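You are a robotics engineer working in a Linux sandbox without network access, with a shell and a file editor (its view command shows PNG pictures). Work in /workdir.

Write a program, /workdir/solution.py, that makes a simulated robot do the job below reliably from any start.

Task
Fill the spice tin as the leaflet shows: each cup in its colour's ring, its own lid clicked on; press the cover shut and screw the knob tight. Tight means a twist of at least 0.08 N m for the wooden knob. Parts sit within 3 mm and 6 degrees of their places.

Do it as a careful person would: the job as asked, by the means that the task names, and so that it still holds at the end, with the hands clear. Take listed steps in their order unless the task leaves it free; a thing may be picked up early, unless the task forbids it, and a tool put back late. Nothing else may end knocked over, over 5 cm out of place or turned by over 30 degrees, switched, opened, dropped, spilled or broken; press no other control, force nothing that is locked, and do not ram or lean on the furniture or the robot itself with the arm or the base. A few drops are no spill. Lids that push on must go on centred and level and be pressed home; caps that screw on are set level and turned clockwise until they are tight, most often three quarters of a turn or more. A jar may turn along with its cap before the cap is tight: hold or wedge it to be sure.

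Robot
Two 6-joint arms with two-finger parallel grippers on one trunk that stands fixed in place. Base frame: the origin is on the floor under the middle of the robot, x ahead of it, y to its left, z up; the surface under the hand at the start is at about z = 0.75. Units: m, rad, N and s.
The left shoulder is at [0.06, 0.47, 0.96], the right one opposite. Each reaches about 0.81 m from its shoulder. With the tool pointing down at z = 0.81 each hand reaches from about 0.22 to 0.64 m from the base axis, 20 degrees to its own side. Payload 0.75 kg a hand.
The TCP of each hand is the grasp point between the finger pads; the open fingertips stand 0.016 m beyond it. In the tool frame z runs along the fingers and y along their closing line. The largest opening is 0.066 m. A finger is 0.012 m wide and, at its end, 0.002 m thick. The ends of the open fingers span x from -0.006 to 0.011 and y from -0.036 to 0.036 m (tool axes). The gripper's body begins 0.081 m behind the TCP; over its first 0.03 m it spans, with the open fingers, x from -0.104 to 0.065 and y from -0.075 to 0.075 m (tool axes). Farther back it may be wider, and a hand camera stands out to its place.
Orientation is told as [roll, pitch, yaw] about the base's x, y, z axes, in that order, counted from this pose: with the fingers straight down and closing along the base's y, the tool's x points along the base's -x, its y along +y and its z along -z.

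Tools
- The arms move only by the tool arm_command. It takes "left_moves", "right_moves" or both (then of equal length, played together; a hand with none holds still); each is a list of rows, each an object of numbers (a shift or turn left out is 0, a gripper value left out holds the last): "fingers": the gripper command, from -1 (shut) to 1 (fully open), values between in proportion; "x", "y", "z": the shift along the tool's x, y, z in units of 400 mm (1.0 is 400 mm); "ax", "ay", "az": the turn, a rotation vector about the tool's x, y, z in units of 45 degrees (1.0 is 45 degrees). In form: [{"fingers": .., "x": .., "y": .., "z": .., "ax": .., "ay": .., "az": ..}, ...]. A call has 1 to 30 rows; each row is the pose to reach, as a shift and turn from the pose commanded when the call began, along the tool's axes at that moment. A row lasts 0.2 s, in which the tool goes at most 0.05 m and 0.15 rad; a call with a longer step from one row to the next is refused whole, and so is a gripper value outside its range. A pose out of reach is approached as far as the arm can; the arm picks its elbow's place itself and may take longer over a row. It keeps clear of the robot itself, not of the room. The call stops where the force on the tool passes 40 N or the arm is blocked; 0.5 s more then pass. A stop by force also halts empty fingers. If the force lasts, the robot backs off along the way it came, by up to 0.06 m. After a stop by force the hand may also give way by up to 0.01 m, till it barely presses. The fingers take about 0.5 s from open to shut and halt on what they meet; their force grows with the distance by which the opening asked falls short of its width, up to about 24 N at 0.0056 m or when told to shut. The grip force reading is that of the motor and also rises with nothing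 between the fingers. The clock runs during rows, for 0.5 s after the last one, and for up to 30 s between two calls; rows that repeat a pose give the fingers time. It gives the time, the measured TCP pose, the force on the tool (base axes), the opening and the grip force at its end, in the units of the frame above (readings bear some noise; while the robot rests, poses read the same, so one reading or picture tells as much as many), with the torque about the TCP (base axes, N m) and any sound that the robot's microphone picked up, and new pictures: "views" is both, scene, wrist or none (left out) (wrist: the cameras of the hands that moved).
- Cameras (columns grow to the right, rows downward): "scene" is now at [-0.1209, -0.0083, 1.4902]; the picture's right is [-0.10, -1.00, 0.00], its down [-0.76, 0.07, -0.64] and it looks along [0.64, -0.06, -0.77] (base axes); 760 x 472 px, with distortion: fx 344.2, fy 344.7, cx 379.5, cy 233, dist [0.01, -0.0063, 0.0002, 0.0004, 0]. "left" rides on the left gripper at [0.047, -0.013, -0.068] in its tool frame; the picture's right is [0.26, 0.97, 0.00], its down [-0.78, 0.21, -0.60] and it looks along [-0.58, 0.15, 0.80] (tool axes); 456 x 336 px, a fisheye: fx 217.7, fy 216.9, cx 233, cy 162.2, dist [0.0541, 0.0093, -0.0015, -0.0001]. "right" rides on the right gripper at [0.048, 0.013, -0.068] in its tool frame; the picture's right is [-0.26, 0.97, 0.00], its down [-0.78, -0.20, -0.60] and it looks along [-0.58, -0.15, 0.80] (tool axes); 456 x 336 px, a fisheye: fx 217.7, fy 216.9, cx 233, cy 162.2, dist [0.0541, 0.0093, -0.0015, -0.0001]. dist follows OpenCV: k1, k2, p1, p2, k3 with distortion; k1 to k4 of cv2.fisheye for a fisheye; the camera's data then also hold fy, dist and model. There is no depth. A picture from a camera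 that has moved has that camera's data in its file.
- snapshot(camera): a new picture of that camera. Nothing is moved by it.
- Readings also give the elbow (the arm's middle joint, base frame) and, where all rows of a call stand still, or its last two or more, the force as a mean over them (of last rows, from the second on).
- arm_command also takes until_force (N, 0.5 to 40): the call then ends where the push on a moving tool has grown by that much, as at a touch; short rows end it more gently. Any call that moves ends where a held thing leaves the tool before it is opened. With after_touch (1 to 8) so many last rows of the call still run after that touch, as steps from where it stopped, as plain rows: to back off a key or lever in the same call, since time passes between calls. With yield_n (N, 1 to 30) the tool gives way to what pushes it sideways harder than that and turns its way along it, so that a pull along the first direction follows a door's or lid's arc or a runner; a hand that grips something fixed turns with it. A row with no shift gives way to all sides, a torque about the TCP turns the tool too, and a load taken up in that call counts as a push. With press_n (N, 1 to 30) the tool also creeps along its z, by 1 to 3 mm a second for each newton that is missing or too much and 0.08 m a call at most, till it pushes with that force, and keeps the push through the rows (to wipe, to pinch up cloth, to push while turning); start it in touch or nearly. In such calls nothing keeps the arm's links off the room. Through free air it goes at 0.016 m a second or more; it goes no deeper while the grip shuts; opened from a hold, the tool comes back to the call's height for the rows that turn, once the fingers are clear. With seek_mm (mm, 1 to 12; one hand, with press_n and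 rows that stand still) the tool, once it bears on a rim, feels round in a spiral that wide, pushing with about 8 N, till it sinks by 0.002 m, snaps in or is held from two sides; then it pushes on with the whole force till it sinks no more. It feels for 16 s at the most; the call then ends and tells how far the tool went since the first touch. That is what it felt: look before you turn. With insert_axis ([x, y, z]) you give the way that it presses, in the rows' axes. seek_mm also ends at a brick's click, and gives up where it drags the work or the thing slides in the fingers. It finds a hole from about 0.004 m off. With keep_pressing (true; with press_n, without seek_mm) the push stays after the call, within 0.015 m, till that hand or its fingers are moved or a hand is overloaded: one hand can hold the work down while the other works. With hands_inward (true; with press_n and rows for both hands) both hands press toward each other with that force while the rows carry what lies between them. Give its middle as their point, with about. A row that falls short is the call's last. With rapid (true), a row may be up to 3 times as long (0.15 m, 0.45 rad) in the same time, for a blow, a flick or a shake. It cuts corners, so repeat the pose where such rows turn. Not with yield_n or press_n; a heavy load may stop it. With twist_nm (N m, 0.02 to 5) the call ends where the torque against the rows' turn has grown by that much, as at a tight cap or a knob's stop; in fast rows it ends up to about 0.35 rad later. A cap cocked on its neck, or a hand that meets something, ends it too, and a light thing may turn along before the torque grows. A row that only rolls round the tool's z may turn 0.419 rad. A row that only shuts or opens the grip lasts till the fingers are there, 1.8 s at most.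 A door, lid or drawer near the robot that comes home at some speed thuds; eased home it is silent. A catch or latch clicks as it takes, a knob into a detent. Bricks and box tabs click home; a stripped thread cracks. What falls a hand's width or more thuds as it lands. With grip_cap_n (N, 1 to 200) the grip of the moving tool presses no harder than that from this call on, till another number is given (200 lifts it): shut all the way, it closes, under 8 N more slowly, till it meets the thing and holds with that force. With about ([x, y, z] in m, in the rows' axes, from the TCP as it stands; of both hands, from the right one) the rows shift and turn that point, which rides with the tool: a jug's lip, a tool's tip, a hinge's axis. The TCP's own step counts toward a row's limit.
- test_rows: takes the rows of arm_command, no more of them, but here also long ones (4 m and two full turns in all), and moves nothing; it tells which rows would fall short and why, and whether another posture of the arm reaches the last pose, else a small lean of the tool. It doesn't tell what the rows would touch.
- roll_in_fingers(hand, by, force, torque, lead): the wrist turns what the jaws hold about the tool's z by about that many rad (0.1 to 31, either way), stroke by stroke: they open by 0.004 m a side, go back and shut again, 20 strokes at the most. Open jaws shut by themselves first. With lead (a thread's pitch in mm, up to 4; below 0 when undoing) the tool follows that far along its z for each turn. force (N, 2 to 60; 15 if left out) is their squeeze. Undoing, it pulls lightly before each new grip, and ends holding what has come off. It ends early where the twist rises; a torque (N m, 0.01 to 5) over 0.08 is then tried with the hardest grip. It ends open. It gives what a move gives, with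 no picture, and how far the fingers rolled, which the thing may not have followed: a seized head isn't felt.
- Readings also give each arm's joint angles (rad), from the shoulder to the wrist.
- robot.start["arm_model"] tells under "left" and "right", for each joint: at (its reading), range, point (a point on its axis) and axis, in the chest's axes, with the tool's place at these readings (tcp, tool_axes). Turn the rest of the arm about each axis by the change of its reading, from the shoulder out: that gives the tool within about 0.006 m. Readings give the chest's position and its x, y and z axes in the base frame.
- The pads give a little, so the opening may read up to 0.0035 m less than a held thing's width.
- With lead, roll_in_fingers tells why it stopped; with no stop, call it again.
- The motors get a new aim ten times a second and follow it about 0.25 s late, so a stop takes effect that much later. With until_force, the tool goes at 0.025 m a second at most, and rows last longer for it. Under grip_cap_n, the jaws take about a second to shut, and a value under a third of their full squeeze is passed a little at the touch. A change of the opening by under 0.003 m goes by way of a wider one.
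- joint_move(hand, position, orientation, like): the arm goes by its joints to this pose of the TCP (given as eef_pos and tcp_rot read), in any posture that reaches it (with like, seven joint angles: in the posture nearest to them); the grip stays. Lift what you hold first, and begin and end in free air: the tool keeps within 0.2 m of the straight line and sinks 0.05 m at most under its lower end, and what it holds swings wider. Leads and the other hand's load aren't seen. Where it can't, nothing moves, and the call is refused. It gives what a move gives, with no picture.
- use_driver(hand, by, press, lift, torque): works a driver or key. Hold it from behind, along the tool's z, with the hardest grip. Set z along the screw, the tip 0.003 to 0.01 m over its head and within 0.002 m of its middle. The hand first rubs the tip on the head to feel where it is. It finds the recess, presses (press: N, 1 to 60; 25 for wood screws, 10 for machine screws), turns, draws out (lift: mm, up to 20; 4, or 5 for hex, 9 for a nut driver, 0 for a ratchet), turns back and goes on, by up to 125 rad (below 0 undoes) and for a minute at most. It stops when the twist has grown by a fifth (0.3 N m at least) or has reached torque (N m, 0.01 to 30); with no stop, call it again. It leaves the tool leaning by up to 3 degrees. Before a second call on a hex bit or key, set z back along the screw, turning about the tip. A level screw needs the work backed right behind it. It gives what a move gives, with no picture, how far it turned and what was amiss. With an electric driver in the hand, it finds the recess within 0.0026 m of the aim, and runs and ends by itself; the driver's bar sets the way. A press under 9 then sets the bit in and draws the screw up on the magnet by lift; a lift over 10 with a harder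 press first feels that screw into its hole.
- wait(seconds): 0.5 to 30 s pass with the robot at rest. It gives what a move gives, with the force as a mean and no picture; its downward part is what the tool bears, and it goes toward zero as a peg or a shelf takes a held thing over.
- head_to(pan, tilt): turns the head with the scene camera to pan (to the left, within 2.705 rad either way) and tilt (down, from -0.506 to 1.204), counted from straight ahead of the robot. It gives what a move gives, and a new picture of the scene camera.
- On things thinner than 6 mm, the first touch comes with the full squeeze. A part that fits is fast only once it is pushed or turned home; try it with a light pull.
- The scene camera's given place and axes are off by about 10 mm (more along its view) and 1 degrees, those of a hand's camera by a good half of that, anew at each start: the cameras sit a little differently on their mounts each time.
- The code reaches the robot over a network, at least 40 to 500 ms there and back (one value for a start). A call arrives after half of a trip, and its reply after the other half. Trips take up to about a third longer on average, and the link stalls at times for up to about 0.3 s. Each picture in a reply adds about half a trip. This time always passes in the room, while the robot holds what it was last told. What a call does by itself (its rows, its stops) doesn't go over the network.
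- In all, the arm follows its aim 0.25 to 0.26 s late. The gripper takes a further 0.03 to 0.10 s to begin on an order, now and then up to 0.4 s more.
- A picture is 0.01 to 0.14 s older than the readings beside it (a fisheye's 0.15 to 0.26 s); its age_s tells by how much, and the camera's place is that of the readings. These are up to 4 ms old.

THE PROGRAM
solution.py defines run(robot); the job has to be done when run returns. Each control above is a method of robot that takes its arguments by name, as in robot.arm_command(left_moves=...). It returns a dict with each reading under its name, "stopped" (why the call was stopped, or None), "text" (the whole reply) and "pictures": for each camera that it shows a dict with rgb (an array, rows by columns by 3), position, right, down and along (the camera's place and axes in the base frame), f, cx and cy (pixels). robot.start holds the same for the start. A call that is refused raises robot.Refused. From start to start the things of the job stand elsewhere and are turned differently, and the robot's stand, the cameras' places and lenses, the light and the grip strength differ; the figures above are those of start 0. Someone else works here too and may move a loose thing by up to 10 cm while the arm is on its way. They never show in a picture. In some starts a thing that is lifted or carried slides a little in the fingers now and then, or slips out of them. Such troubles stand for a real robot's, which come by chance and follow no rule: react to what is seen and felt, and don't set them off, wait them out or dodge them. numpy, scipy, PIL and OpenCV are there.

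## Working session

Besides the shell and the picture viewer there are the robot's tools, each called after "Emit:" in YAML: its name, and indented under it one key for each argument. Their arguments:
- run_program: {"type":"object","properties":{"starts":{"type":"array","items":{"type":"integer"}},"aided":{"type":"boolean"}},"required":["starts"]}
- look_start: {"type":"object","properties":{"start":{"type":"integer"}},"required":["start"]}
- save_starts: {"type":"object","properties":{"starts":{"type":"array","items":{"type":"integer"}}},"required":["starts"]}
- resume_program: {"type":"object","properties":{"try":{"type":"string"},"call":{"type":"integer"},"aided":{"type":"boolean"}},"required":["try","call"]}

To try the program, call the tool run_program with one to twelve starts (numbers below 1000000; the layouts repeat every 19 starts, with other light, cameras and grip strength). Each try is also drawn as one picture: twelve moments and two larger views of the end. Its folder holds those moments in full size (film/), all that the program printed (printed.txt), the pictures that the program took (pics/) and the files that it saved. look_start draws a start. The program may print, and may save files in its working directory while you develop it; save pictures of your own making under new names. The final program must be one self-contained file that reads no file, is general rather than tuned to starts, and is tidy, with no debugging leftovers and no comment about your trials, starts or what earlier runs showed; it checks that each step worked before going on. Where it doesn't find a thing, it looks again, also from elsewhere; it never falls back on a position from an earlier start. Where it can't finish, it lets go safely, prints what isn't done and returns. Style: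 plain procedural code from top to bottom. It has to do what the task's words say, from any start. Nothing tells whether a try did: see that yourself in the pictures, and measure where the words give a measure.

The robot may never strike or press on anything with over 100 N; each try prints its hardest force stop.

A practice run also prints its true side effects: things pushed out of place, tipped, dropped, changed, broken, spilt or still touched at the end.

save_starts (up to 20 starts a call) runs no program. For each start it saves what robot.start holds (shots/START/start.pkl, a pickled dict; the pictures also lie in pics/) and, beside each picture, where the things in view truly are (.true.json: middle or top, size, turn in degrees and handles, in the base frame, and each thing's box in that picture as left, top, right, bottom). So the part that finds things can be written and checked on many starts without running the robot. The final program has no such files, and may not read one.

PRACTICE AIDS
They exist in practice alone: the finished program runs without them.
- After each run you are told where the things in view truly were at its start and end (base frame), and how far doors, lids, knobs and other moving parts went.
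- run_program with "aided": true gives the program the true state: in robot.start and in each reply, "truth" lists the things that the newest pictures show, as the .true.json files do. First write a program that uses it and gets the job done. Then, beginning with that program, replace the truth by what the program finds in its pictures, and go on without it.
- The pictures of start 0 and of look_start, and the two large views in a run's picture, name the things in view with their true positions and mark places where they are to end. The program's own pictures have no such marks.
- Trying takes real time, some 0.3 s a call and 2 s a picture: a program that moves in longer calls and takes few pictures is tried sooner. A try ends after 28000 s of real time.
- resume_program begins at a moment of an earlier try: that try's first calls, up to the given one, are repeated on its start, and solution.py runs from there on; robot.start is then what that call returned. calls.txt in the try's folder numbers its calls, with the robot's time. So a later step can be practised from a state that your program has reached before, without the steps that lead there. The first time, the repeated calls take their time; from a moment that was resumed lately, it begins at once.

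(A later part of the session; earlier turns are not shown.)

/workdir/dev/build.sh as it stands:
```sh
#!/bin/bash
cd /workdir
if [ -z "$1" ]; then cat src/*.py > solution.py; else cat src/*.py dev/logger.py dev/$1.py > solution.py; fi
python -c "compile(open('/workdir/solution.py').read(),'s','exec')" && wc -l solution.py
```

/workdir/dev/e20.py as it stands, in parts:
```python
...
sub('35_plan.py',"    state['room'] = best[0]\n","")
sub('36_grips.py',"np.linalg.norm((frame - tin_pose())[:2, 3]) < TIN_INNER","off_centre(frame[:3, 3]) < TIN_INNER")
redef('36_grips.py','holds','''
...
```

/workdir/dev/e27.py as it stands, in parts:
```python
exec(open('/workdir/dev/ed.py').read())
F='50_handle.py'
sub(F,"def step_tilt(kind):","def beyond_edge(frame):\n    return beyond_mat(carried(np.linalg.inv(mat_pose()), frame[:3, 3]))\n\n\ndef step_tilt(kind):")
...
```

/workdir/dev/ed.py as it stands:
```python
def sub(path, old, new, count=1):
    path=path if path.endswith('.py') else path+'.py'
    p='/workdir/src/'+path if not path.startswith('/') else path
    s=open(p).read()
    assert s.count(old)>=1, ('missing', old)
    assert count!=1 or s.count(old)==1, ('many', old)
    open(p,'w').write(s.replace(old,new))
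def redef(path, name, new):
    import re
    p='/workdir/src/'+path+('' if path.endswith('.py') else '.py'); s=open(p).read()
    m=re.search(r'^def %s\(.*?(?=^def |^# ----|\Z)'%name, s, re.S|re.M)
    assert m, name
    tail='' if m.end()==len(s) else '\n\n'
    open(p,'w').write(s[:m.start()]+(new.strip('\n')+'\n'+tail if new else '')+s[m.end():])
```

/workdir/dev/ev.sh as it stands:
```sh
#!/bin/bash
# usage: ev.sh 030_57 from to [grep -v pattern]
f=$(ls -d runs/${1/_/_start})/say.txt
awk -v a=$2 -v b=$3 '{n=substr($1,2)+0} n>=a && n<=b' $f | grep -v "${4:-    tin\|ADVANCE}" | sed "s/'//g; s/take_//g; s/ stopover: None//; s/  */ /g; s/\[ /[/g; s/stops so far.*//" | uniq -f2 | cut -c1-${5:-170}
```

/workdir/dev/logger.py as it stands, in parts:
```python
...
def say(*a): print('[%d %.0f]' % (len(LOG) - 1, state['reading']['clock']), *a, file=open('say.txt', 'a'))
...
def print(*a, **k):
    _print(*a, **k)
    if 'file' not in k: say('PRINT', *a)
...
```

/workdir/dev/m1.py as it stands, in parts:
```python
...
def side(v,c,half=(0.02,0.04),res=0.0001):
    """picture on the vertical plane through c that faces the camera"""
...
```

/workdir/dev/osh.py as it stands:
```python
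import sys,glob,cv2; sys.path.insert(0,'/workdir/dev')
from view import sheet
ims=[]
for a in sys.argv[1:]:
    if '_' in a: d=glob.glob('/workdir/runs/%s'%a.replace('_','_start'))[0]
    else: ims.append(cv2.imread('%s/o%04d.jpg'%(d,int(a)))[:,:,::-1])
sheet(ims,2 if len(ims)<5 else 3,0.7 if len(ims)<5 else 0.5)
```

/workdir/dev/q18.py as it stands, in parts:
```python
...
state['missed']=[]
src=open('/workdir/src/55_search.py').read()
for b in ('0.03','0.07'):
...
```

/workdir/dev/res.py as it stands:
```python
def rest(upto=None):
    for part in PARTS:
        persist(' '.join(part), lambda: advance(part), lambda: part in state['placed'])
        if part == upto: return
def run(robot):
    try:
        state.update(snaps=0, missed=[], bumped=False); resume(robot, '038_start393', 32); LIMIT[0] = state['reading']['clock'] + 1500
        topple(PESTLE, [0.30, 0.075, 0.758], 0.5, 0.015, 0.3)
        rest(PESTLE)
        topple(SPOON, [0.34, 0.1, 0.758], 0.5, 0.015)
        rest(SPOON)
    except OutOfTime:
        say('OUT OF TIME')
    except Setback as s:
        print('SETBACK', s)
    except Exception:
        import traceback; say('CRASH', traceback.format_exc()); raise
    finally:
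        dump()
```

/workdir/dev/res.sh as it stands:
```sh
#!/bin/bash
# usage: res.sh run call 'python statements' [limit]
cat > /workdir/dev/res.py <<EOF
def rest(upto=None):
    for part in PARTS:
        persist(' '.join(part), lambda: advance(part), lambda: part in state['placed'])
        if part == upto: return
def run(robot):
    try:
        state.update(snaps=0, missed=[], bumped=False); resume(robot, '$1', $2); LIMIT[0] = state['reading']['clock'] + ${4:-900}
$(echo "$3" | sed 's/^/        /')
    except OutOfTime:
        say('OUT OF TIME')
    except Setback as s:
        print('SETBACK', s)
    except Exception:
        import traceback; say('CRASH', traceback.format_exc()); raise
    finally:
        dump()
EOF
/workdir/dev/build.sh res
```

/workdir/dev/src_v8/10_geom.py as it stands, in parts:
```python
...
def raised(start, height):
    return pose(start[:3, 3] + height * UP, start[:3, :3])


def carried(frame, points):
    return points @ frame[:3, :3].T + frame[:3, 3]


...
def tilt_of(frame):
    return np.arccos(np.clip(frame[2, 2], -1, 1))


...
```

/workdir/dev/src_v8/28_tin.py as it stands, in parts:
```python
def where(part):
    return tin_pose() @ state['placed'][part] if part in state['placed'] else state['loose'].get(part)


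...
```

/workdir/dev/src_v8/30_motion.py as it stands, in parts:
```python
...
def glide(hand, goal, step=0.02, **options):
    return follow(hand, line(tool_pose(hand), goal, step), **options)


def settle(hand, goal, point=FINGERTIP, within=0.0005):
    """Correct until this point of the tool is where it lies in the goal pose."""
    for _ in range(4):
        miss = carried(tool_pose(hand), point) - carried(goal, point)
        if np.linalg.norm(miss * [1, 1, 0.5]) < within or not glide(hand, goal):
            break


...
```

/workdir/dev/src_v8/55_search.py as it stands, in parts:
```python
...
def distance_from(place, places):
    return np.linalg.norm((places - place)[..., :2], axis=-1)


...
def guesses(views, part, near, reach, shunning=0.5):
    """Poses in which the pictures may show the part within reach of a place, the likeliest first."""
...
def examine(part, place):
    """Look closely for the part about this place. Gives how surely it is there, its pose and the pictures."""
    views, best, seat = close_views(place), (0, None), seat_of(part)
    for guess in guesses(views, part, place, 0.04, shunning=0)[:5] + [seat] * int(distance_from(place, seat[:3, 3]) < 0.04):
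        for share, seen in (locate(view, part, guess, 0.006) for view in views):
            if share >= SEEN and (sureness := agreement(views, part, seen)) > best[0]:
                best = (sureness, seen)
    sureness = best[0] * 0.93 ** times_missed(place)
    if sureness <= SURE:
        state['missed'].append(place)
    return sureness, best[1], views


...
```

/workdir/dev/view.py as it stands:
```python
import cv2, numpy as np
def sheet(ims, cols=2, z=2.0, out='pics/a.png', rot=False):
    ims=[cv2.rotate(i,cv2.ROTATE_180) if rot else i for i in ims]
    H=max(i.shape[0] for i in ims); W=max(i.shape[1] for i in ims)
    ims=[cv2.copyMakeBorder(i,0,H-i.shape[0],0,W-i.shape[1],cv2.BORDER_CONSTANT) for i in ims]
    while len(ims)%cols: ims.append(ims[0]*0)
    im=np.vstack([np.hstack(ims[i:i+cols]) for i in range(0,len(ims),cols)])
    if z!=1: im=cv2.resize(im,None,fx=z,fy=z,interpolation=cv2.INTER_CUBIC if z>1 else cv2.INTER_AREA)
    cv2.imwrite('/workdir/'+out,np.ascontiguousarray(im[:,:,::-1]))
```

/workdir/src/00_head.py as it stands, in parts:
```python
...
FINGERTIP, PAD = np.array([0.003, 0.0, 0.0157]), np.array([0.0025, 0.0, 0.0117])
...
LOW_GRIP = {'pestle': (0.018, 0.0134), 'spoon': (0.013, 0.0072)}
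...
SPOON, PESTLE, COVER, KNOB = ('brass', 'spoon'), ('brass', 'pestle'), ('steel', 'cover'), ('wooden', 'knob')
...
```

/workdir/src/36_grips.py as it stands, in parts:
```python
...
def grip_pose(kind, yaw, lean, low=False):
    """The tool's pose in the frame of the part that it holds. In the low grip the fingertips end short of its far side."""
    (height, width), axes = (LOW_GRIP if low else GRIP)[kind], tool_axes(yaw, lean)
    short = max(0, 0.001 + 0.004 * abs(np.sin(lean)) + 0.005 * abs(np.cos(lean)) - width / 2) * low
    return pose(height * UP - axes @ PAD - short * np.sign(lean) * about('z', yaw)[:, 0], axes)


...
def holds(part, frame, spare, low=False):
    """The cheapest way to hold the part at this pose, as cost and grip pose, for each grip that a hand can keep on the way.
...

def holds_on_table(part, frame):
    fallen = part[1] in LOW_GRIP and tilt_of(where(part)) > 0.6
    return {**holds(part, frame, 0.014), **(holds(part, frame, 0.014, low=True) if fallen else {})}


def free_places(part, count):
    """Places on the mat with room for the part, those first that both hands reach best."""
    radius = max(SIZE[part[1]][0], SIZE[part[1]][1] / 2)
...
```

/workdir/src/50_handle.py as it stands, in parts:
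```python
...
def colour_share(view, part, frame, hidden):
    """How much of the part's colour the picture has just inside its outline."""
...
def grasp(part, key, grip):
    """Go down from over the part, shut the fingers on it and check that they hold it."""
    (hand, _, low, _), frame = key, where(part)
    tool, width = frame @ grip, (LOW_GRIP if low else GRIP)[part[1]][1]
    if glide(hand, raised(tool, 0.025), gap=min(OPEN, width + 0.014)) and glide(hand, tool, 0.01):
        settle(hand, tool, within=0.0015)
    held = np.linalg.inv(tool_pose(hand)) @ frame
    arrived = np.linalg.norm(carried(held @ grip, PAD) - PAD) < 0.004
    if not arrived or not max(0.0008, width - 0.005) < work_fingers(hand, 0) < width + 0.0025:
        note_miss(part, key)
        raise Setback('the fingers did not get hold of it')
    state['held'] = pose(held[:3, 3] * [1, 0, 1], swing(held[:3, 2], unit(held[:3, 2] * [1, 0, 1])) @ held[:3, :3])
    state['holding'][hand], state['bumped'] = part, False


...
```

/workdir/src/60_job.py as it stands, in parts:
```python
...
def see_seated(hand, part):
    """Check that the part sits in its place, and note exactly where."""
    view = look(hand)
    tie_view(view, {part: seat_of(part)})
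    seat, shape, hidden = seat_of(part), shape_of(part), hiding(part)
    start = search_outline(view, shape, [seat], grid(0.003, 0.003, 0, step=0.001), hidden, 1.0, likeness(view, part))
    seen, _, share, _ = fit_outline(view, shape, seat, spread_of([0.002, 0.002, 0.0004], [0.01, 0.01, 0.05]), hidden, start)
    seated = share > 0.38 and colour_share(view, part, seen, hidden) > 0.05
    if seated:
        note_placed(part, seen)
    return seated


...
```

```bash
cd /workdir; dev/ev.sh 041_393 33 400 "    tin\|ADVANCE\|guesses\|travel" 170
```

```text
[35 90] locate brass-pestle True 0.86 0.75 0.86 moved [1. 1. 0.] tilt [-0.5 0.7]
[38 95] grasped brass-pestle tool [523.2 156.8 821. ] F [3.85, -2.67, 4.35] T [0.1, 0.04, -0.09] gap 13.0
[40 97] in hand brass-pestle KEPT 0.90/0.90 57 slid [0.4 0.8 -0.9 -16.6 2.1 -0.1] near [0.4 0.8 -0.9 -16.6 1.4 -0.1] gap 13.0
[40 97] held seat [163. 95.6 71. ] tilt [0.5 13.7]
[44 109] TOPPLED brass-pestle tilt 0.49848983265419544
[50 124] EXAMINED brass-pestle [0.299 0.076 0.787] True 0.80 [0.302 0.081 0.765] tilt 1.57
[50 124] PLAN brass-pestle right -0.8 True 0 1.81 stopover [0.252 -0.239 0.758] 0.0
[53 145] locate brass-pestle True 0.81 0.81 moved [-3.8 -4.4 0. ] tilt [-809.8 -586.7]
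[54 145] ! arm_command right hand out of reach, approached as far as the arm can: row 1 (row 1: the arm would meet the robots body; short by 0.006 m and 0.0 rad)
[55 147] ! arm_command right hand out of reach, approached as far as the arm can: row 1 (row 1: the arm would meet the robots body; short by 0.009 m and 0.0 rad)
[56 148] ! arm_command right hand out of reach, approached as far as the arm can: row 1 (row 1: the arm would meet the robots body; short by 0.019 m and 0.0 rad)
[57 149] ! arm_command right hand out of reach, approached as far as the arm can: row 1 (row 1: the arm would meet the robots body; short by 0.018 m and 0.0 rad)
[59 152] PRINT brass pestle: the fingers did not get hold of it
[70 180] EXAMINED brass-pestle [0.274 0.06 0.787] True 0.71 [0.298 0.087 0.765] tilt 1.57
[70 180] PLAN brass-pestle left -0.8 True 0 1.64 stopover [0.256 0.221 0.758] 0.0
[73 199] locate brass-pestle True 0.71 0.71 moved [-2.8 -2.6 0. ] tilt [-798.7 -601.8]
[73 199] PLAN brass-pestle right 1.6 False 0 0.47 stopover [0.223 -0.239 0.765] 1.6
[77 223] locate brass-pestle True 0.78 0.78 moved [5.1 2.9 0. ] tilt [-804.2 -594.3]
[84 234] grasped brass-pestle tool [261.5 53.2 776.9] F [3.24, 12.3, -0.33] T [-0.11, 0.07, 0.04] gap 13.0
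[86 236] in hand brass-pestle KEPT 0.82/0.83 51 slid [-0.8 0.8 0.9 0.3 8. 17.6] near [-0.8 0.8 1.1 0.7 1.2 15.1] gap 13.0
[86 236] held seat [-57.8 18.4 73.9] tilt [-813.2 -582. ]
[89 246] in hand brass-pestle NEW 0.95/0.62 61 slid [-3. -0.4 4.3 1.5 10.9 6.9] gap 13.0
[89 246] held seat [-133.6 -304.5 75.4] tilt [999.8 4. ]
[94 255] set down tool [270.5 -237.1 832.1] F [-0.7, 0.6, -4.4] T [0.07, -0.09, -0.04] gap 28.0
[94 255] PLAN brass-pestle right 0.8 False 0 2.83
[96 265] locate brass-pestle True 0.77 0.77 moved [-2.3 0.8 0. ] tilt [999.9 11.7]
[99 270] grasped brass-pestle tool [281.2 -236.1 772.2] F [-5.1, -3.86, 3.2] T [-0.03, -0.12, -0.05] gap 13.0
[101 272] in hand brass-pestle KEPT 0.67/0.74 49 slid [-2.2 -0.7 2.8 4.1 -13.6 -4.4] near [-1.9 -1.9 2.4 26.2 -4.1 -11.7] gap 13.0
[101 272] held seat [-139.1 -303.8 77.1] tilt [998.6 52.5]
[103 279] in hand brass-pestle KEPT 0.62/0.59 46 slid [-0.2 0.1 0.2 -2.7 -4.6 2.8] gap 13.0
[103 279] held seat [3.9 -2.7 75.8] tilt [-1. 5.2]
[105 281] in hand brass-pestle KEPT 0.70/0.65 52 slid [0.3 0.3 -0.4 -4.4 0.4 4.8] gap 13.0
[105 281] held seat [1.2 2. 26.9] tilt [-5. -7.6]
[107 283] in hand brass-pestle KEPT 0.68/0.68 50 slid [-0.1 0.3 0.2 -6.6 -4.7 7.3] gap 13.0
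[107 283] held seat [0.2 0.6 24.2] tilt [-4. -3.1]
[110 288] hover brass-pestle [-0.1 -0.2 19.9]
[112 294] FEEL brass-pestle [14.3, 11.4] [-3. -0.2 11.4] False tool [361.4 53.6 834.5] F [-4.4, -5.5, 0.7] T [0.06, -0.06, -0.04] gap 13.0
[114 297] lowered brass-pestle [14.3, 11.4, 10.9, -2.1] snapped False tool [362.6 52.3 820.9] F [-4.1, -4.0, 3.5] T [-0.11, -0.05, -0.05] gap 13.0
[118 302] SEATED brass-pestle 0.83 64 seat [-2.5 -5.7 -0.3] tilt [-4.1 -7.4] snapped False
[118 302] PLAN brass-spoon left 0.6 False 1 0.52
[121 313] locate brass-spoon True 0.75 0.54 0.75 moved [2. -2.7 -0. ] tilt [-0.1 0.1]
[125 320] grasped brass-spoon tool [528.1 337.3 818. ] F [-2.94, 0.09, 2.1] T [0.13, -0.12, -0.05] gap 3.2
[127 322] in hand brass-spoon KEPT 0.66/0.57 37 slid [0.7 0.2 2.2 2.1 -5.3 -2.7] near [0.8 0.1 1. 1.3 1.7 0.1] gap 3.2
[127 322] held seat [-418.7 163.5 72.8] tilt [-1.9 10.7]
[131 333] TOPPLED brass-spoon tilt 0.4886718482811874
[137 347] EXAMINED brass-spoon [0.342 0.098 0.787] True 0.68 [0.349 0.102 0.762] tilt 1.57
[137 347] PLAN brass-spoon left 1.5 True 0 7.38 stopover [0.241 0.196 0.762] 1.6
[139 356] locate brass-spoon True 0.68 0.68 moved [0.1 -2.2 -0. ] tilt [-597.5 -801.9]
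[142 360] ! arm_command stopped in row 2 (left hand): the force on the tool passed its limit at 43 N (the readings are from after the stop); the commanded pose is now the
[142 361] PRINT brass spoon: the fingers did not get hold of it
[152 382] EXAMINED brass-spoon [0.332 0.077 0.787] False 0.41 [0.323 0.087 0.758] tilt 0.00
[158 404] EXAMINED brass-spoon [0.412 0.041 0.808] False 0.38 [0.441 0.03 0.78 ] tilt 0.20
[164 424] EXAMINED brass-spoon [0.36 0.042 0.783] False 0.50 [0.349 0.031 0.78 ] tilt 0.23
[194 517] EXAMINED brass-spoon [0.297 0.086 0.787] True 0.66 [0.349 0.103 0.762] tilt 1.57
[194 517] PLAN brass-spoon left 1.6 True 0 6.76 stopover [0.241 0.196 0.762] 1.6
[196 526] locate brass-spoon True 0.65 0.65 moved [-0.2 -1.4 0. ] tilt [-684. -729.5]
[199 530] ! arm_command stopped in row 2 (left hand): the force on the tool passed its limit at 42 N (the readings are from after the stop); the commanded pose is now the
[199 532] PRINT brass spoon: the fingers did not get hold of it
[209 553] EXAMINED brass-spoon [0.33 0.08 0.787] False 0.00
[215 576] EXAMINED brass-spoon [0.448 0.061 0.808] False 0.38 [0.471 0.049 0.779] tilt 0.32
[221 599] EXAMINED brass-spoon [0.428 0.009 0.808] False 0.45 [0.445 0.029 0.779] tilt 0.28
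[251 690] EXAMINED brass-spoon [0.506 0.329 0.787] False 0.00
[258 712] EXAMINED brass-spoon [0.529 -0.451 0.779] False 0.00
[265 733] EXAMINED brass-spoon [0.744 0.527 0.779] False 0.00
[271 751] EXAMINED brass-spoon [0.672 0.527 0.779] False 0.00
[277 771] EXAMINED brass-spoon [0.296 0.066 0.787] False 0.00
[277 771] PLAN brass-spoon left 0.4 False 1 0.73
[279 778] locate brass-spoon False 0.29 0.29 0.39 0.34 0.36 0.32 0.36 0.35 moved [-3.3 -8.7 0.4] tilt [0.2 -0. ]
[279 778] PRINT brass spoon: it is not where it was
[289 800] EXAMINED brass-spoon [0.441 0.036 0.787] False 0.26 [0.437 0.023 0.779] tilt 0.27
[295 826] EXAMINED brass-spoon [0.497 0.149 0.787] True 0.71 [0.467 0.151 0.758] tilt 0.00
[295 826] PLAN brass-spoon left 0.0 False 1 0.82 stopover [0.254 0.061 0.758] 0.0
[297 833] locate brass-spoon True 0.81 0.81 moved [2.1 -2.5 0. ] tilt [2.1 -0. ]
[301 840] PRINT brass spoon: the fingers did not get hold of it
[311 861] EXAMINED brass-spoon [0.469 0.148 0.787] False 0.45 [0.468 0.148 0.758] tilt 0.00
[317 884] EXAMINED brass-spoon [0.353 0.11 0.787] True 0.68 [0.349 0.102 0.762] tilt 1.57
[317 884] PLAN brass-spoon right -1.2 True 1 7.58 stopover [0.329 -0.125 0.762] 1.6
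[320 902] locate brass-spoon True 0.53 0.53 moved [-1.2 -1.7 0. ] tilt [-686.7 -726.9]
[325 908] ! arm_command stopped in row 2 (right hand): the force on the tool passed its limit at 41 N (the readings are from after the stop); the commanded pose is now th
[325 910] PRINT brass spoon: the fingers did not get hold of it
[336 937] EXAMINED brass-spoon [0.328 0.079 0.787] False 0.45 [0.349 0.102 0.762] tilt 1.57
[342 960] EXAMINED brass-spoon [0.425 0.169 0.787] False 0.48 [0.457 0.162 0.758] tilt 0.00
[348 978] EXAMINED brass-spoon [0.408 0.049 0.808] False 0.35 [0.432 0.046 0.779] tilt 0.00
[377 1066] EXAMINED brass-spoon [0.509 -0.419 0.787] False 0.00
[384 1087] EXAMINED brass-spoon [0.548 0.528 0.779] False 0.00
[391 1107] EXAMINED brass-spoon [0.545 -0.42 0.787] False 0.00
[398 1131] EXAMINED brass-spoon [0.492 0.013 0.783] False 0.00
```

```bash
cd /workdir; ls runs | tail -3; wc -l solution.py; python dev/osh.py 041_393 118 137 139 164 295 297
```

```text
039_start393
040_start393
041_start393
2069 solution.py
```

View /workdir/pics/a.png

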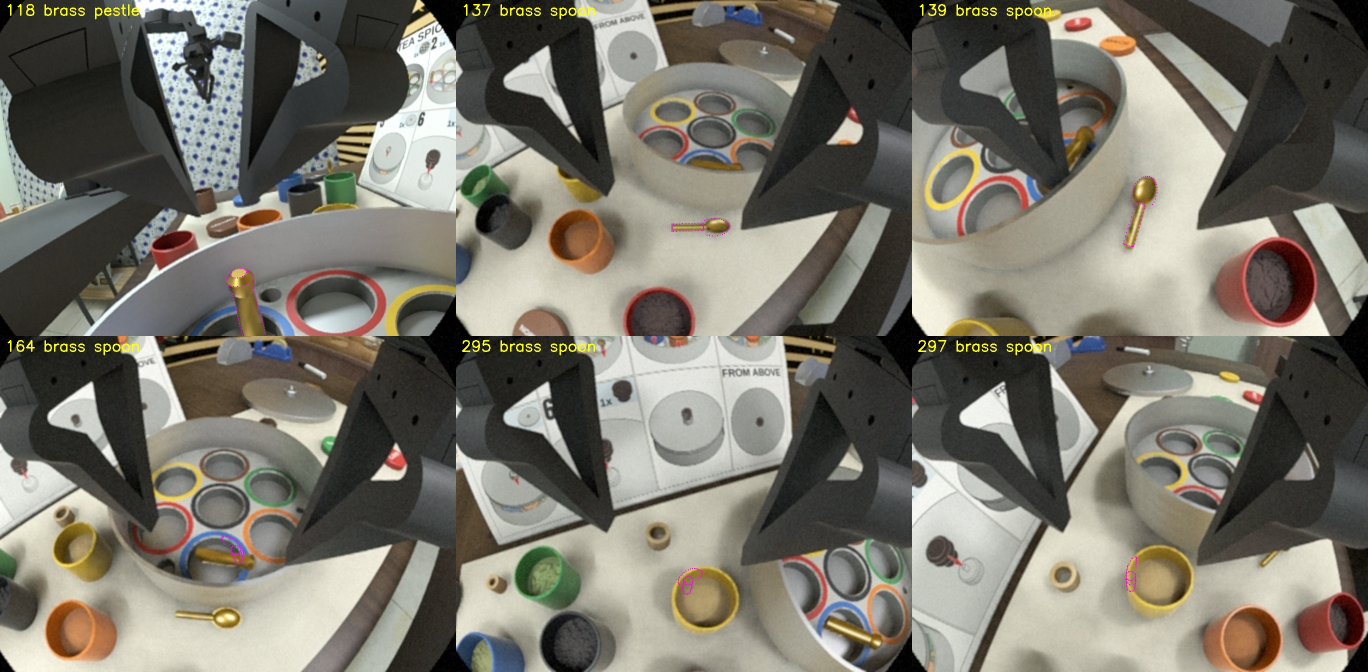

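```bash
cd /workdir; python - <<'EOF'
import re,glob,numpy as np,collections
d=collections.defaultdict(list)
for f in glob.glob('runs/03[58]_*/say.txt'):
    for l in open(f):
        m=re.search(r' (NOT )?SEATED \w+-(\w+) ([\d.]+) (\d+) seat \[(.*?)\] tilt \[(.*?)\]',l)
        if m:
            v=np.array(m[5].split(),float); d[m[2]].append((np.hypot(*v[:2]),float(m[3]),bool(m[1]),f[5:17],l[:10]))
for k,v in d.items():
    v.sort(reverse=True); print(k,len(v),'median %.1f'%np.median([x[0] for x in v]),[('%.1f'%x[0],)+x[1:] for x in v[:4]], 'notseated',sum(x[2] for x in v), 'lowest share', sorted(x[1] for x in v)[:4])
EOF
grep -h "guesses" runs/041_start393/say.txt | sed -n 4,10p | cut -c1-190; grep -h "left the tool" runs/03*/say.txt | cut -c1-90
```

```text
pestle 24 median 0.6 [('0.9', 0.69, False, '038_start396', '[57 118]  '), ('0.8', 0.84, False, '038_start398', '[54 130]  '), ('0.8', 0.63, False, '035_start191', '[54 112]  '), ('0.7', 0.82, False, '038_start384', '[54 136]  ')] notseated 0 lowest share [0.63, 0.65, 0.66, 0.69]
spoon 23 median 2.1 [('3.0', 0.79, False, '035_start195', '[98 194]  '), ('2.6', 0.75, False, '038_start384', '[86 182]  '), ('2.6', 0.49, False, '038_start393', '[82 187]  '), ('2.5', 0.62, False, '035_start196', '[115 238] ')] notseated 0 lowest share [0.49, 0.58, 0.62, 0.62]
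cup 161 median 0.7 [('2.0', 0.49, False, '038_start395', '[354 617] '), ('1.9', 0.47, False, '038_start386', '[280 506] '), ('1.7', 0.97, False, '035_start199', '[311 507] '), ('1.6', 0.46, False, '035_start192', '[150 268] ')] notseated 0 lowest share [0.41, 0.46, 0.47, 0.47]
lid 161 median 0.9 [('5.2', 0.49, False, '038_start394', '[337 536] '), ('4.9', 0.45, False, '038_start396', '[342 498] '), ('4.5', 0.42, False, '038_start391', '[267 459] '), ('3.8', 0.25, True, '035_start198', '[346 614] ')] notseated 7 lowest share [0.25, 0.26, 0.27, 0.35]
cover 23 median 0.7 [('2.1', 0.84, False, '038_start396', '[540 817] '), ('1.6', 0.79, False, '035_start200', '[666 1316]'), ('1.3', 0.82, False, '035_start195', '[637 1011]'), ('1.2', 0.78, False, '035_start197', '[470 779] ')] notseated 0 lowest share [0.57, 0.69, 0.71, 0.71]
[152 382]   guesses 0.04 45 [0.309 0.078] 0.0 [0.309 0.078] 0.0 [0.313 0.078] 0.0 [0.325 0.086] 0.0 [0.313 0.078] 0.0
[152 382]   guesses 0.14 54 [0.412 0.041] 0.0 [0.36  0.042] 1.6 [0.416 0.041] 0.0 [0.352 0.038] 1.6 [0.412 0.041] 0.0
[158 404]   guesses 0.04 39 [0.436 0.041] 0.0 [0.436 0.037] 0.0 [0.436 0.041] 0.0 [0.432 0.037] 0.0 [0.432 0.041] 0.0
[164 424]   guesses 0.04 26 [0.36  0.042] 1.6 [0.34  0.038] 0.0 [0.356 0.038] 1.6 [0.34  0.038] 0.0 [0.344 0.038] 0.0
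[187 481]   guesses 1.0 72 [0.297 0.086] 0.0 [0.296 0.074] 0.0 [0.297 0.086] 0.0 [0.296 0.07 ] 0.0 [0.296 0.07 ] 0.0
[194 517]   guesses 0.04 36 [0.317 0.09 ] 0.0 [0.329 0.082] 1.6 [0.313 0.086] 0.0 [0.317 0.09 ] 0.0 [0.329 0.082] 1.6
[209 553]   guesses 0.04 45 [0.308 0.074] 0.0 [0.313 0.082] 0.0 [0.325 0.09 ] 0.0 [0.321 0.086] 0.0 [0.313 0.078] 0.0
[236 465]    ! arm_command stopped in row 5 (left hand): the held thing left the tool; the
[90 181]    ! arm_command stopped in row 6 (left hand): the held thing left the tool; the 
[510 858]    ! arm_command stopped in row 1 (right hand): the held thing left the tool; th
[510 859] PRINT steel cover: the right arm stopped in row 1 (right hand): the held thing l
[336 540]    ! arm_command stopped in row 9 (right hand): the held thing left the tool; th
[44 111]    ! arm_command stopped in row 1 (right hand): the held thing left the tool; the
[44 111] PRINT brass pestle: the right arm stopped in row 1 (right hand): the held thing l
[162 305]    ! arm_command stopped in row 5 (left hand): the held thing left the tool; the
[282 458]    ! arm_command stopped in row 5 (left hand): the held thing left the tool; the
[224 423]    ! arm_command stopped in row 5 (right hand): the held thing left the tool; th
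[141 247]    ! arm_command stopped in row 5 (left hand): the held thing left the tool; the
[242 393]    ! arm_command stopped in row 5 (left hand): the held thing left the tool; the
[542 860]    ! arm_command stopped in row 1 (right hand): the held thing left the tool; th
[458 698]    ! arm_command heard: thud | stopped in row 18 (left hand): the held thing lef
```

```bash
cd /workdir; cat > /tmp/e.py <<'EOF'
exec(open('/workdir/dev/ed.py').read())
redef('36_grips','holds_on_table','''
def holds_on_table(part, frame):
    """A pestle or spoon that has fallen over is held in the low grip till it stands again."""
    fallen = part[1] in LOW_GRIP and tilt_of(where(part)) > 0.6
    lows = [False] if not fallen else [True] if tilt_of(frame) > 0.6 else [False, True]
    return {key: way for low in lows for key, way in holds(part, frame, 0.014, low).items()}
''')
sub('60_job',"""    seated = share > 0.38 and colour_share(view, part, seen, hidden) > 0.05
""","""    centred = part[1] == 'lid' or distance_from(seen[:3, 3], seat[:3, 3]) < (0.004 if part == SPOON else 0.003)
    seated = centred and share > 0.38 and colour_share(view, part, seen, hidden) > 0.05
""")
sub('55_search',"""    for guess in guesses(views, part, place, 0.04, shunning=0)[:5] + [seat] * int(distance_from(place, seat[:3, 3]) < 0.04):
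""","""    frames = guesses(views, part, place, 0.04, shunning=0)
    frames = frames[:5] + [frame for frame in frames[5:] if tilt_of(frame) > 0.6][:3]
    for guess in frames + [seat] * int(distance_from(place, seat[:3, 3]) < 0.04):
""")
EOF
python /tmp/e.py; grep -n "MAP" runs/038_start391/say.txt | cut -c1-50;  dev/res.sh 038_start391 $(grep "MAP" runs/038_start391/say.txt | sed 's/^\[\([0-9]*\).*/\1/') "topple(PESTLE, [0.525, 0.20, 0.758], 0.15, 0.03)
rest(PESTLE)
topple(SPOON, [0.515, 0.38, 0.758], 0.2, 0.03)
rest(SPOON)" 900
```

```text
32:[32 75]  MAP brass-pestle [120. 168.] | brass-s
2074 solution.py
```

Emit:
resume_program:
  try: "038_start391"
  call: 32

```text
start 391: the program ran to its end; ended at 978 s after 352 calls; force stops 2, the hardest at 43 N; side effects: none; picture: runs/042_start391/film.png
truly, at the start (base frame, m): green spice cup middle [0.253, 0.07, 0.779], turned -88.0 degrees; brown spice cup middle [0.28, 0.39, 0.779], turned -90.0 degrees; yellow spice cup middle [0.258, 0.296, 0.779], turned 93.0 degrees; red spice cup middle [0.363, 0.378, 0.779], turned 14.0 degrees; blue spice cup middle [0.484, 0.459, 0.779], turned -171.0 degrees; orange spice cup middle [0.42, 0.183, 0.779], turned 94.0 degrees; black spice cup middle [0.44, 0.3, 0.779], turned -90.0 degrees; brass spice spoon middle [0.52, 0.39, 0.786], turned -90.0 degrees; brass pestle middle [0.52, 0.21, 0.787], turned -90.0 degrees; green cup lid middle [0.28, -0.18, 0.764], turned -90.0 degrees; brown cup lid middle [0.258, 0.224, 0.764], turned 103.0 degrees; yellow cup lid middle [0.287, -0.384, 0.763], turned 74.0 degrees; red cup lid middle [0.28, -0.26, 0.764], turned -90.0 degrees; blue cup lid middle [0.334, 0.466, 0.763], turned -59.0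 degrees; orange cup lid middle [0.28, -0.1, 0.764], turned -90.0 degrees; black cup lid middle [0.52, 0.3, 0.764], turned -90.0 degrees
truly, at the end (base frame, m): green spice cup middle [0.253, 0.07, 0.779], turned -88.0 degrees; brown spice cup middle [0.28, 0.39, 0.779], turned -90.0 degrees; yellow spice cup middle [0.258, 0.296, 0.779], turned 93.0 degrees; red spice cup middle [0.363, 0.378, 0.779], turned 14.0 degrees; blue spice cup middle [0.484, 0.459, 0.779], turned -171.0 degrees; orange spice cup middle [0.42, 0.183, 0.779], turned 94.0 degrees; black spice cup middle [0.44, 0.3, 0.779], turned -90.0 degrees; brass spice spoon middle [0.52, 0.39, 0.786], turned -90.0 degrees; brass pestle middle [0.483, 0.12, 0.765], turned 58.0 degrees; green cup lid middle [0.28, -0.18, 0.764], turned -90.0 degrees; brown cup lid middle [0.258, 0.224, 0.764], turned 103.0 degrees; yellow cup lid middle [0.287, -0.384, 0.763], turned 74.0 degrees; red cup lid middle [0.28, -0.26, 0.764], turned -90.0 degrees; blue cup lid middle [0.334, 0.466, 0.763], turned -59.0 degrees; orange cup lid middle [0.28, -0.1, 0.764], turned -90.0 degrees; black cup lid middle [0.52, 0.3, 0.764], turned -90.0 degrees
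brass pestle: it slipped out of the fingers
brass pestle: it is not where it was
brass pestle: it is not where it was
brass pestle: it is not where it was
brass pestle: it is not where it was
brass pestle: it is not where it was
brass pestle: it is not where it was
brass pestle: it is not where it was
brass pestle: it is not where it was
brass pestle: the fingers did not get hold of it
brass pestle: the fingers did not get hold of it
```

```bash
cd /workdir; dev/ev.sh 042_391 41 400 "    tin\|ADVANCE\|guesses\|travel\|held seat" 150 | head -70
```

```text
[41 89] in hand brass-pestle KEPT 0.84/0.75 56 slid [-0.8 0. 0.2 -2. -19.5 -0. ] near [-0.4 -0.1 0.9 2.8 -7.3 0. ] gap 13.1
[45 98] TOPPLED brass-pestle tilt 0.14523459020114757
[51 111] EXAMINED brass-pestle [0.528 0.2 0.788] True 0.77 [0.513 0.187 0.766] tilt 1.57
[51 111] PLAN brass-pestle left 1.6 True 0 2.17 stopover [0.232 0.114 0.766] 1.6
[53 120] locate brass-pestle True 0.72 0.72 moved [0.7 -0.1 0.2] tilt [632.1 -774.9]
[56 125] grasped brass-pestle tool [525.1 171.3 777.2] F [-3.6, 3.17, 2.31] T [-0.11, -0.05, 0.06] gap 12.5
[57 127] PRINT brass pestle: it slipped out of the fingers
[67 145] EXAMINED brass-pestle [0.531 0.164 0.788] False 0.00
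[73 162] EXAMINED brass-pestle [0.516 0.387 0.788] False 0.00
[79 178] EXAMINED brass-pestle [0.477 0.111 0.766] True 0.87 [0.453 0.13 0.771] tilt 1.66
[79 178] PLAN brass-pestle left 1.6 True 0 1.24 stopover [0.232 0.114 0.766] 1.6
[81 189] locate brass-pestle False 0.00 0.91 moved [-0.3 0.4 -0. ] tilt [851.2 -516.6]
[81 189] PRINT brass pestle: it is not where it was
[91 207] EXAMINED brass-pestle [0.478 0.115 0.788] True 0.85 [0.453 0.13 0.771] tilt 1.67
[91 207] PLAN brass-pestle left 1.6 True 0 1.25 stopover [0.232 0.114 0.766] 1.6
[93 218] locate brass-pestle False 0.00 1.00 moved [0.1 0.8 0. ] tilt [844.7 -525. ]
[93 218] PRINT brass pestle: it is not where it was
[103 236] EXAMINED brass-pestle [0.478 0.115 0.788] True 0.74 [0.453 0.13 0.771] tilt 1.67
[103 236] PLAN brass-pestle left 1.6 True 0 1.23 stopover [0.232 0.114 0.766] 1.6
[105 246] locate brass-pestle False 0.00 0.73 moved [0. 0.6 0. ] tilt [847.9 -521.7]
[105 246] PRINT brass pestle: it is not where it was
[115 264] EXAMINED brass-pestle [0.478 0.115 0.788] True 0.67 [0.454 0.13 0.771] tilt 1.66
[115 264] PLAN brass-pestle left 1.6 True 0 1.38 stopover [0.232 0.114 0.766] 1.6
[117 275] locate brass-pestle False 0.00 0.67 moved [-0.6 0.2 0. ] tilt [852.7 -515.1]
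[117 275] PRINT brass pestle: it is not where it was
[127 293] EXAMINED brass-pestle [0.478 0.115 0.788] True 0.71 [0.454 0.13 0.772] tilt 1.68
[127 293] PLAN brass-pestle left 1.6 True 0 1.27 stopover [0.232 0.114 0.766] 1.6
[129 304] locate brass-pestle False 0.46 0.46 moved [0.1 0.7 0. ] tilt [843.8 -525.9]
[129 304] PRINT brass pestle: it is not where it was
[139 322] EXAMINED brass-pestle [0.478 0.115 0.788] True 0.65 [0.454 0.13 0.771] tilt 1.67
[139 322] PLAN brass-pestle left 1.7 True 0 1.18 stopover [0.232 0.114 0.766] 1.6
[141 333] locate brass-pestle False 0.00 0.38 moved [0.3 1.1 0. ] tilt [840.4 -533.1]
[141 333] PRINT brass pestle: it is not where it was
[151 351] EXAMINED brass-pestle [0.478 0.115 0.788] False 0.55 [0.454 0.13 0.771] tilt 1.66
[157 370] EXAMINED brass-pestle [0.516 0.387 0.788] False 0.00
[163 386] EXAMINED brass-pestle [0.429 0.091 0.809] False 0.43 [0.428 0.096 0.78 ] tilt 0.25
[169 405] EXAMINED brass-pestle [0.493 0.083 0.766] True 0.57 [0.453 0.131 0.767] tilt 1.60
[169 405] PLAN brass-pestle left 1.5 True 0 1.59 stopover [0.232 0.114 0.766] 1.6
[171 416] locate brass-pestle False 0.00 1.00 moved [0.9 1. 0. ] tilt [834.9 -549.6]
[171 416] PRINT brass pestle: it is not where it was
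[181 434] EXAMINED brass-pestle [0.478 0.116 0.788] False 0.50 [0.454 0.13 0.772] tilt 1.68
[187 453] EXAMINED brass-pestle [0.516 0.387 0.788] False 0.00
[193 470] EXAMINED brass-pestle [0.433 0.055 0.809] False 0.40 [0.422 0.083 0.78 ] tilt 0.22
[199 488] EXAMINED brass-pestle [0.493 0.083 0.766] False 0.55 [0.453 0.131 0.767] tilt 1.60
[229 566] EXAMINED brass-pestle [0.545 0.407 0.766] False 0.00
[236 586] EXAMINED brass-pestle [0.522 -0.401 0.78 ] False 0.00
[242 601] EXAMINED brass-pestle [0.59 -0.401 0.758] False 0.00
[249 620] EXAMINED brass-pestle [0.688 0.568 0.78 ] False 0.00
[255 638] EXAMINED brass-pestle [0.449 0.139 0.766] True 0.83 [0.454 0.13 0.768] tilt 1.60
[255 638] PLAN brass-pestle left 1.5 True 0 1.86 stopover [0.232 0.114 0.766] 1.6
[257 649] locate brass-pestle False 0.00 0.90 moved [-0.3 1. 0. ] tilt [845.8 -532.6]
[257 649] PRINT brass pestle: it is not where it was
[267 667] EXAMINED brass-pestle [0.479 0.115 0.788] False 0.43 [0.454 0.13 0.771] tilt 1.67
[273 687] EXAMINED brass-pestle [0.516 0.387 0.788] False 0.00
[279 702] EXAMINED brass-pestle [0.501 0.195 0.788] False 0.00
[285 718] EXAMINED brass-pestle [0.425 0.091 0.809] False 0.29 [0.44 0.092 0.78 ] tilt 0.19
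[314 794] EXAMINED brass-pestle [0.554 -0.385 0.785] False 0.36 [0.549 -0.387 0.758] tilt 1.57
[321 814] EXAMINED brass-pestle [0.524 0.559 0.78 ] False 0.00
[327 830] EXAMINED brass-pestle [0.628 0.568 0.78 ] False 0.00
[333 847] EXAMINED brass-pestle [0.449 0.139 0.766] True 0.87 [0.454 0.13 0.77 ] tilt 1.65
[333 847] PLAN brass-pestle left 1.5 True 0 2.41 stopover [0.232 0.114 0.766] 1.6
[335 858] locate brass-pestle True 0.60 0.60 moved [-0.5 1.2 -0. ] tilt [844.4 -530.4]
[339 863] ! arm_command stopped in row 2 (left hand): the force on the tool passed its limit at 40 N (the readings are from after the stop); the comma
[339 864] PRINT brass pestle: the fingers did not get hold of it
[349 882] EXAMINED brass-pestle [0.478 0.116 0.788] False 0.32 [0.453 0.136 0.766] tilt 1.57
[355 902] EXAMINED brass-pestle [0.516 0.387 0.788] False 0.00
[361 918] EXAMINED brass-pestle [0.449 0.139 0.788] True 0.81 [0.453 0.136 0.765] tilt 1.57
[361 918] PLAN brass-pestle left 1.4 True 0 7.76 stopover [0.293 0.144 0.765] 1.6
[363 928] locate brass-pestle True 0.76 0.76 moved [2.4 -1.7 0.1] tilt [846.9 -531.8]
[367 933] ! arm_command stopped in row 2 (left hand): the force on the tool passed its limit at 43 N (the readings are from after the stop); the comma
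```

```bash
cd /workdir; python dev/osh.py 042_391 51 53 79 81; grep "^\[5[4-7] " runs/042_start391/say.txt | cut -c1-200; grep -c . runs/042_start391/calls.txt
```

```text
[56 125]   grasped brass-pestle tool [525.1 171.3 777.2] F [-3.6, 3.17, 2.31] T [-0.11, -0.05, 0.06] gap 12.5
[57 127] PRINT brass pestle: it slipped out of the fingers
384
```

View /workdir/pics/a.png

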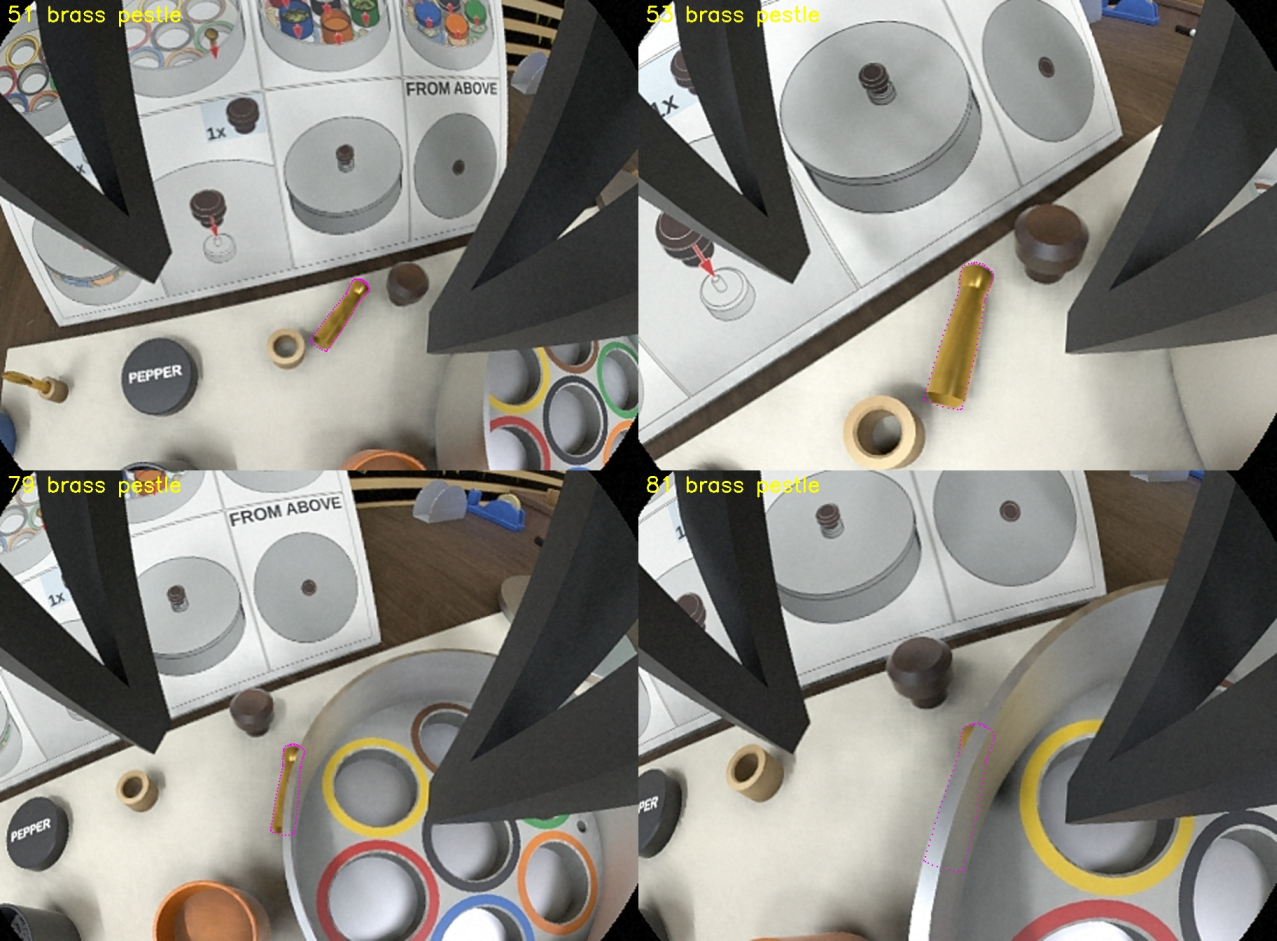

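```bash
cd /workdir; cat > /tmp/e.py <<'EOF'
exec(open('/workdir/dev/ed.py').read())
sub('36_grips',"short = max(0, 0.001 + 0.004 * abs(np.sin(lean)) + 0.005 * abs(np.cos(lean)) - width / 2) * low","short = (0.0015 + 0.004 * abs(np.sin(lean)) + 0.005 * abs(np.cos(lean)) - width / 2) * low")
sub('36_grips',"In the low grip the fingertips end short of its far side.","In the low grip the fingertips end just short of its far side.")
sub('50_handle',"""        settle(hand, tool, within=0.0015)
""","""        settle(hand, tool, within=0.0015)
        if low:
            glide(hand, raised(tool, -0.003), push=0.7)
""")
sub('50_handle',"arrived = np.linalg.norm(carried(held @ grip, PAD) - PAD) < 0.004","arrived = np.linalg.norm(carried(held @ grip, PAD) - PAD) < 0.004 + 0.002 * low")
sub('50_handle','''"""Go down from over the part, shut the fingers on it and check that they hold it."""''','''"""Go down from over the part, for the low grip as far as the mat, shut the fingers on it and check that they hold it."""''')
EOF
python /tmp/e.py; dev/res.sh 042_start391 51 "rest(PESTLE)
topple(SPOON, [0.515, 0.38, 0.758], 0.2, 0.03)
rest(SPOON)" 600
```

```text
2075 solution.py
```

Emit:
resume_program:
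  try: "042_start391"
  call: 51

```text
start 391: the program ran to its end; ended at 316 s after 106 calls; force stops 0; side effects: none; picture: runs/043_start391/film.png
truly, at the start (base frame, m): green spice cup middle [0.253, 0.07, 0.779], turned -88.0 degrees; brown spice cup middle [0.28, 0.39, 0.779], turned -90.0 degrees; yellow spice cup middle [0.258, 0.296, 0.779], turned 93.0 degrees; red spice cup middle [0.363, 0.378, 0.779], turned 14.0 degrees; blue spice cup middle [0.484, 0.459, 0.779], turned -171.0 degrees; orange spice cup middle [0.42, 0.183, 0.779], turned 94.0 degrees; black spice cup middle [0.44, 0.3, 0.779], turned -90.0 degrees; brass spice spoon middle [0.52, 0.39, 0.786], turned -90.0 degrees; brass pestle middle [0.52, 0.21, 0.787], turned -90.0 degrees; green cup lid middle [0.28, -0.18, 0.764], turned -90.0 degrees; brown cup lid middle [0.258, 0.224, 0.764], turned 103.0 degrees; yellow cup lid middle [0.287, -0.384, 0.763], turned 74.0 degrees; red cup lid middle [0.28, -0.26, 0.764], turned -90.0 degrees; blue cup lid middle [0.334, 0.466, 0.763], turned -59.0 degrees; orange cup lid middle [0.28, -0.1, 0.764], turned -90.0 degrees; black cup lid middle [0.52, 0.3, 0.764], turned -90.0 degrees
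truly, at the end (base frame, m): green spice cup middle [0.253, 0.07, 0.779], turned -88.0 degrees; brown spice cup middle [0.28, 0.39, 0.779], turned -90.0 degrees; yellow spice cup middle [0.258, 0.296, 0.779], turned 93.0 degrees; red spice cup middle [0.363, 0.378, 0.779], turned 14.0 degrees; orange spice cup middle [0.42, 0.183, 0.779], turned 94.0 degrees; black spice cup middle [0.44, 0.3, 0.779], turned -90.0 degrees; brass spice spoon middle [0.357, -0.035, 0.79], turned -90.0 degrees; brass pestle middle [0.358, 0.114, 0.791], turned -104.0 degrees; green cup lid middle [0.28, -0.18, 0.764], turned -90.0 degrees; brown cup lid middle [0.258, 0.224, 0.764], turned 103.0 degrees; yellow cup lid middle [0.287, -0.384, 0.763], turned 74.0 degrees; red cup lid middle [0.28, -0.26, 0.764], turned -90.0 degrees; blue cup lid middle [0.334, 0.466, 0.763], turned -59.0 degrees; orange cup lid middle [0.28, -0.1, 0.764], turned -90.0 degrees; black cup lid middle [0.52, 0.3, 0.764], turned -90.0 degrees; tin cover middle [0.506, -0.283, 0.775], turned -20.0 degrees
brass pestle: it is not where it was
```

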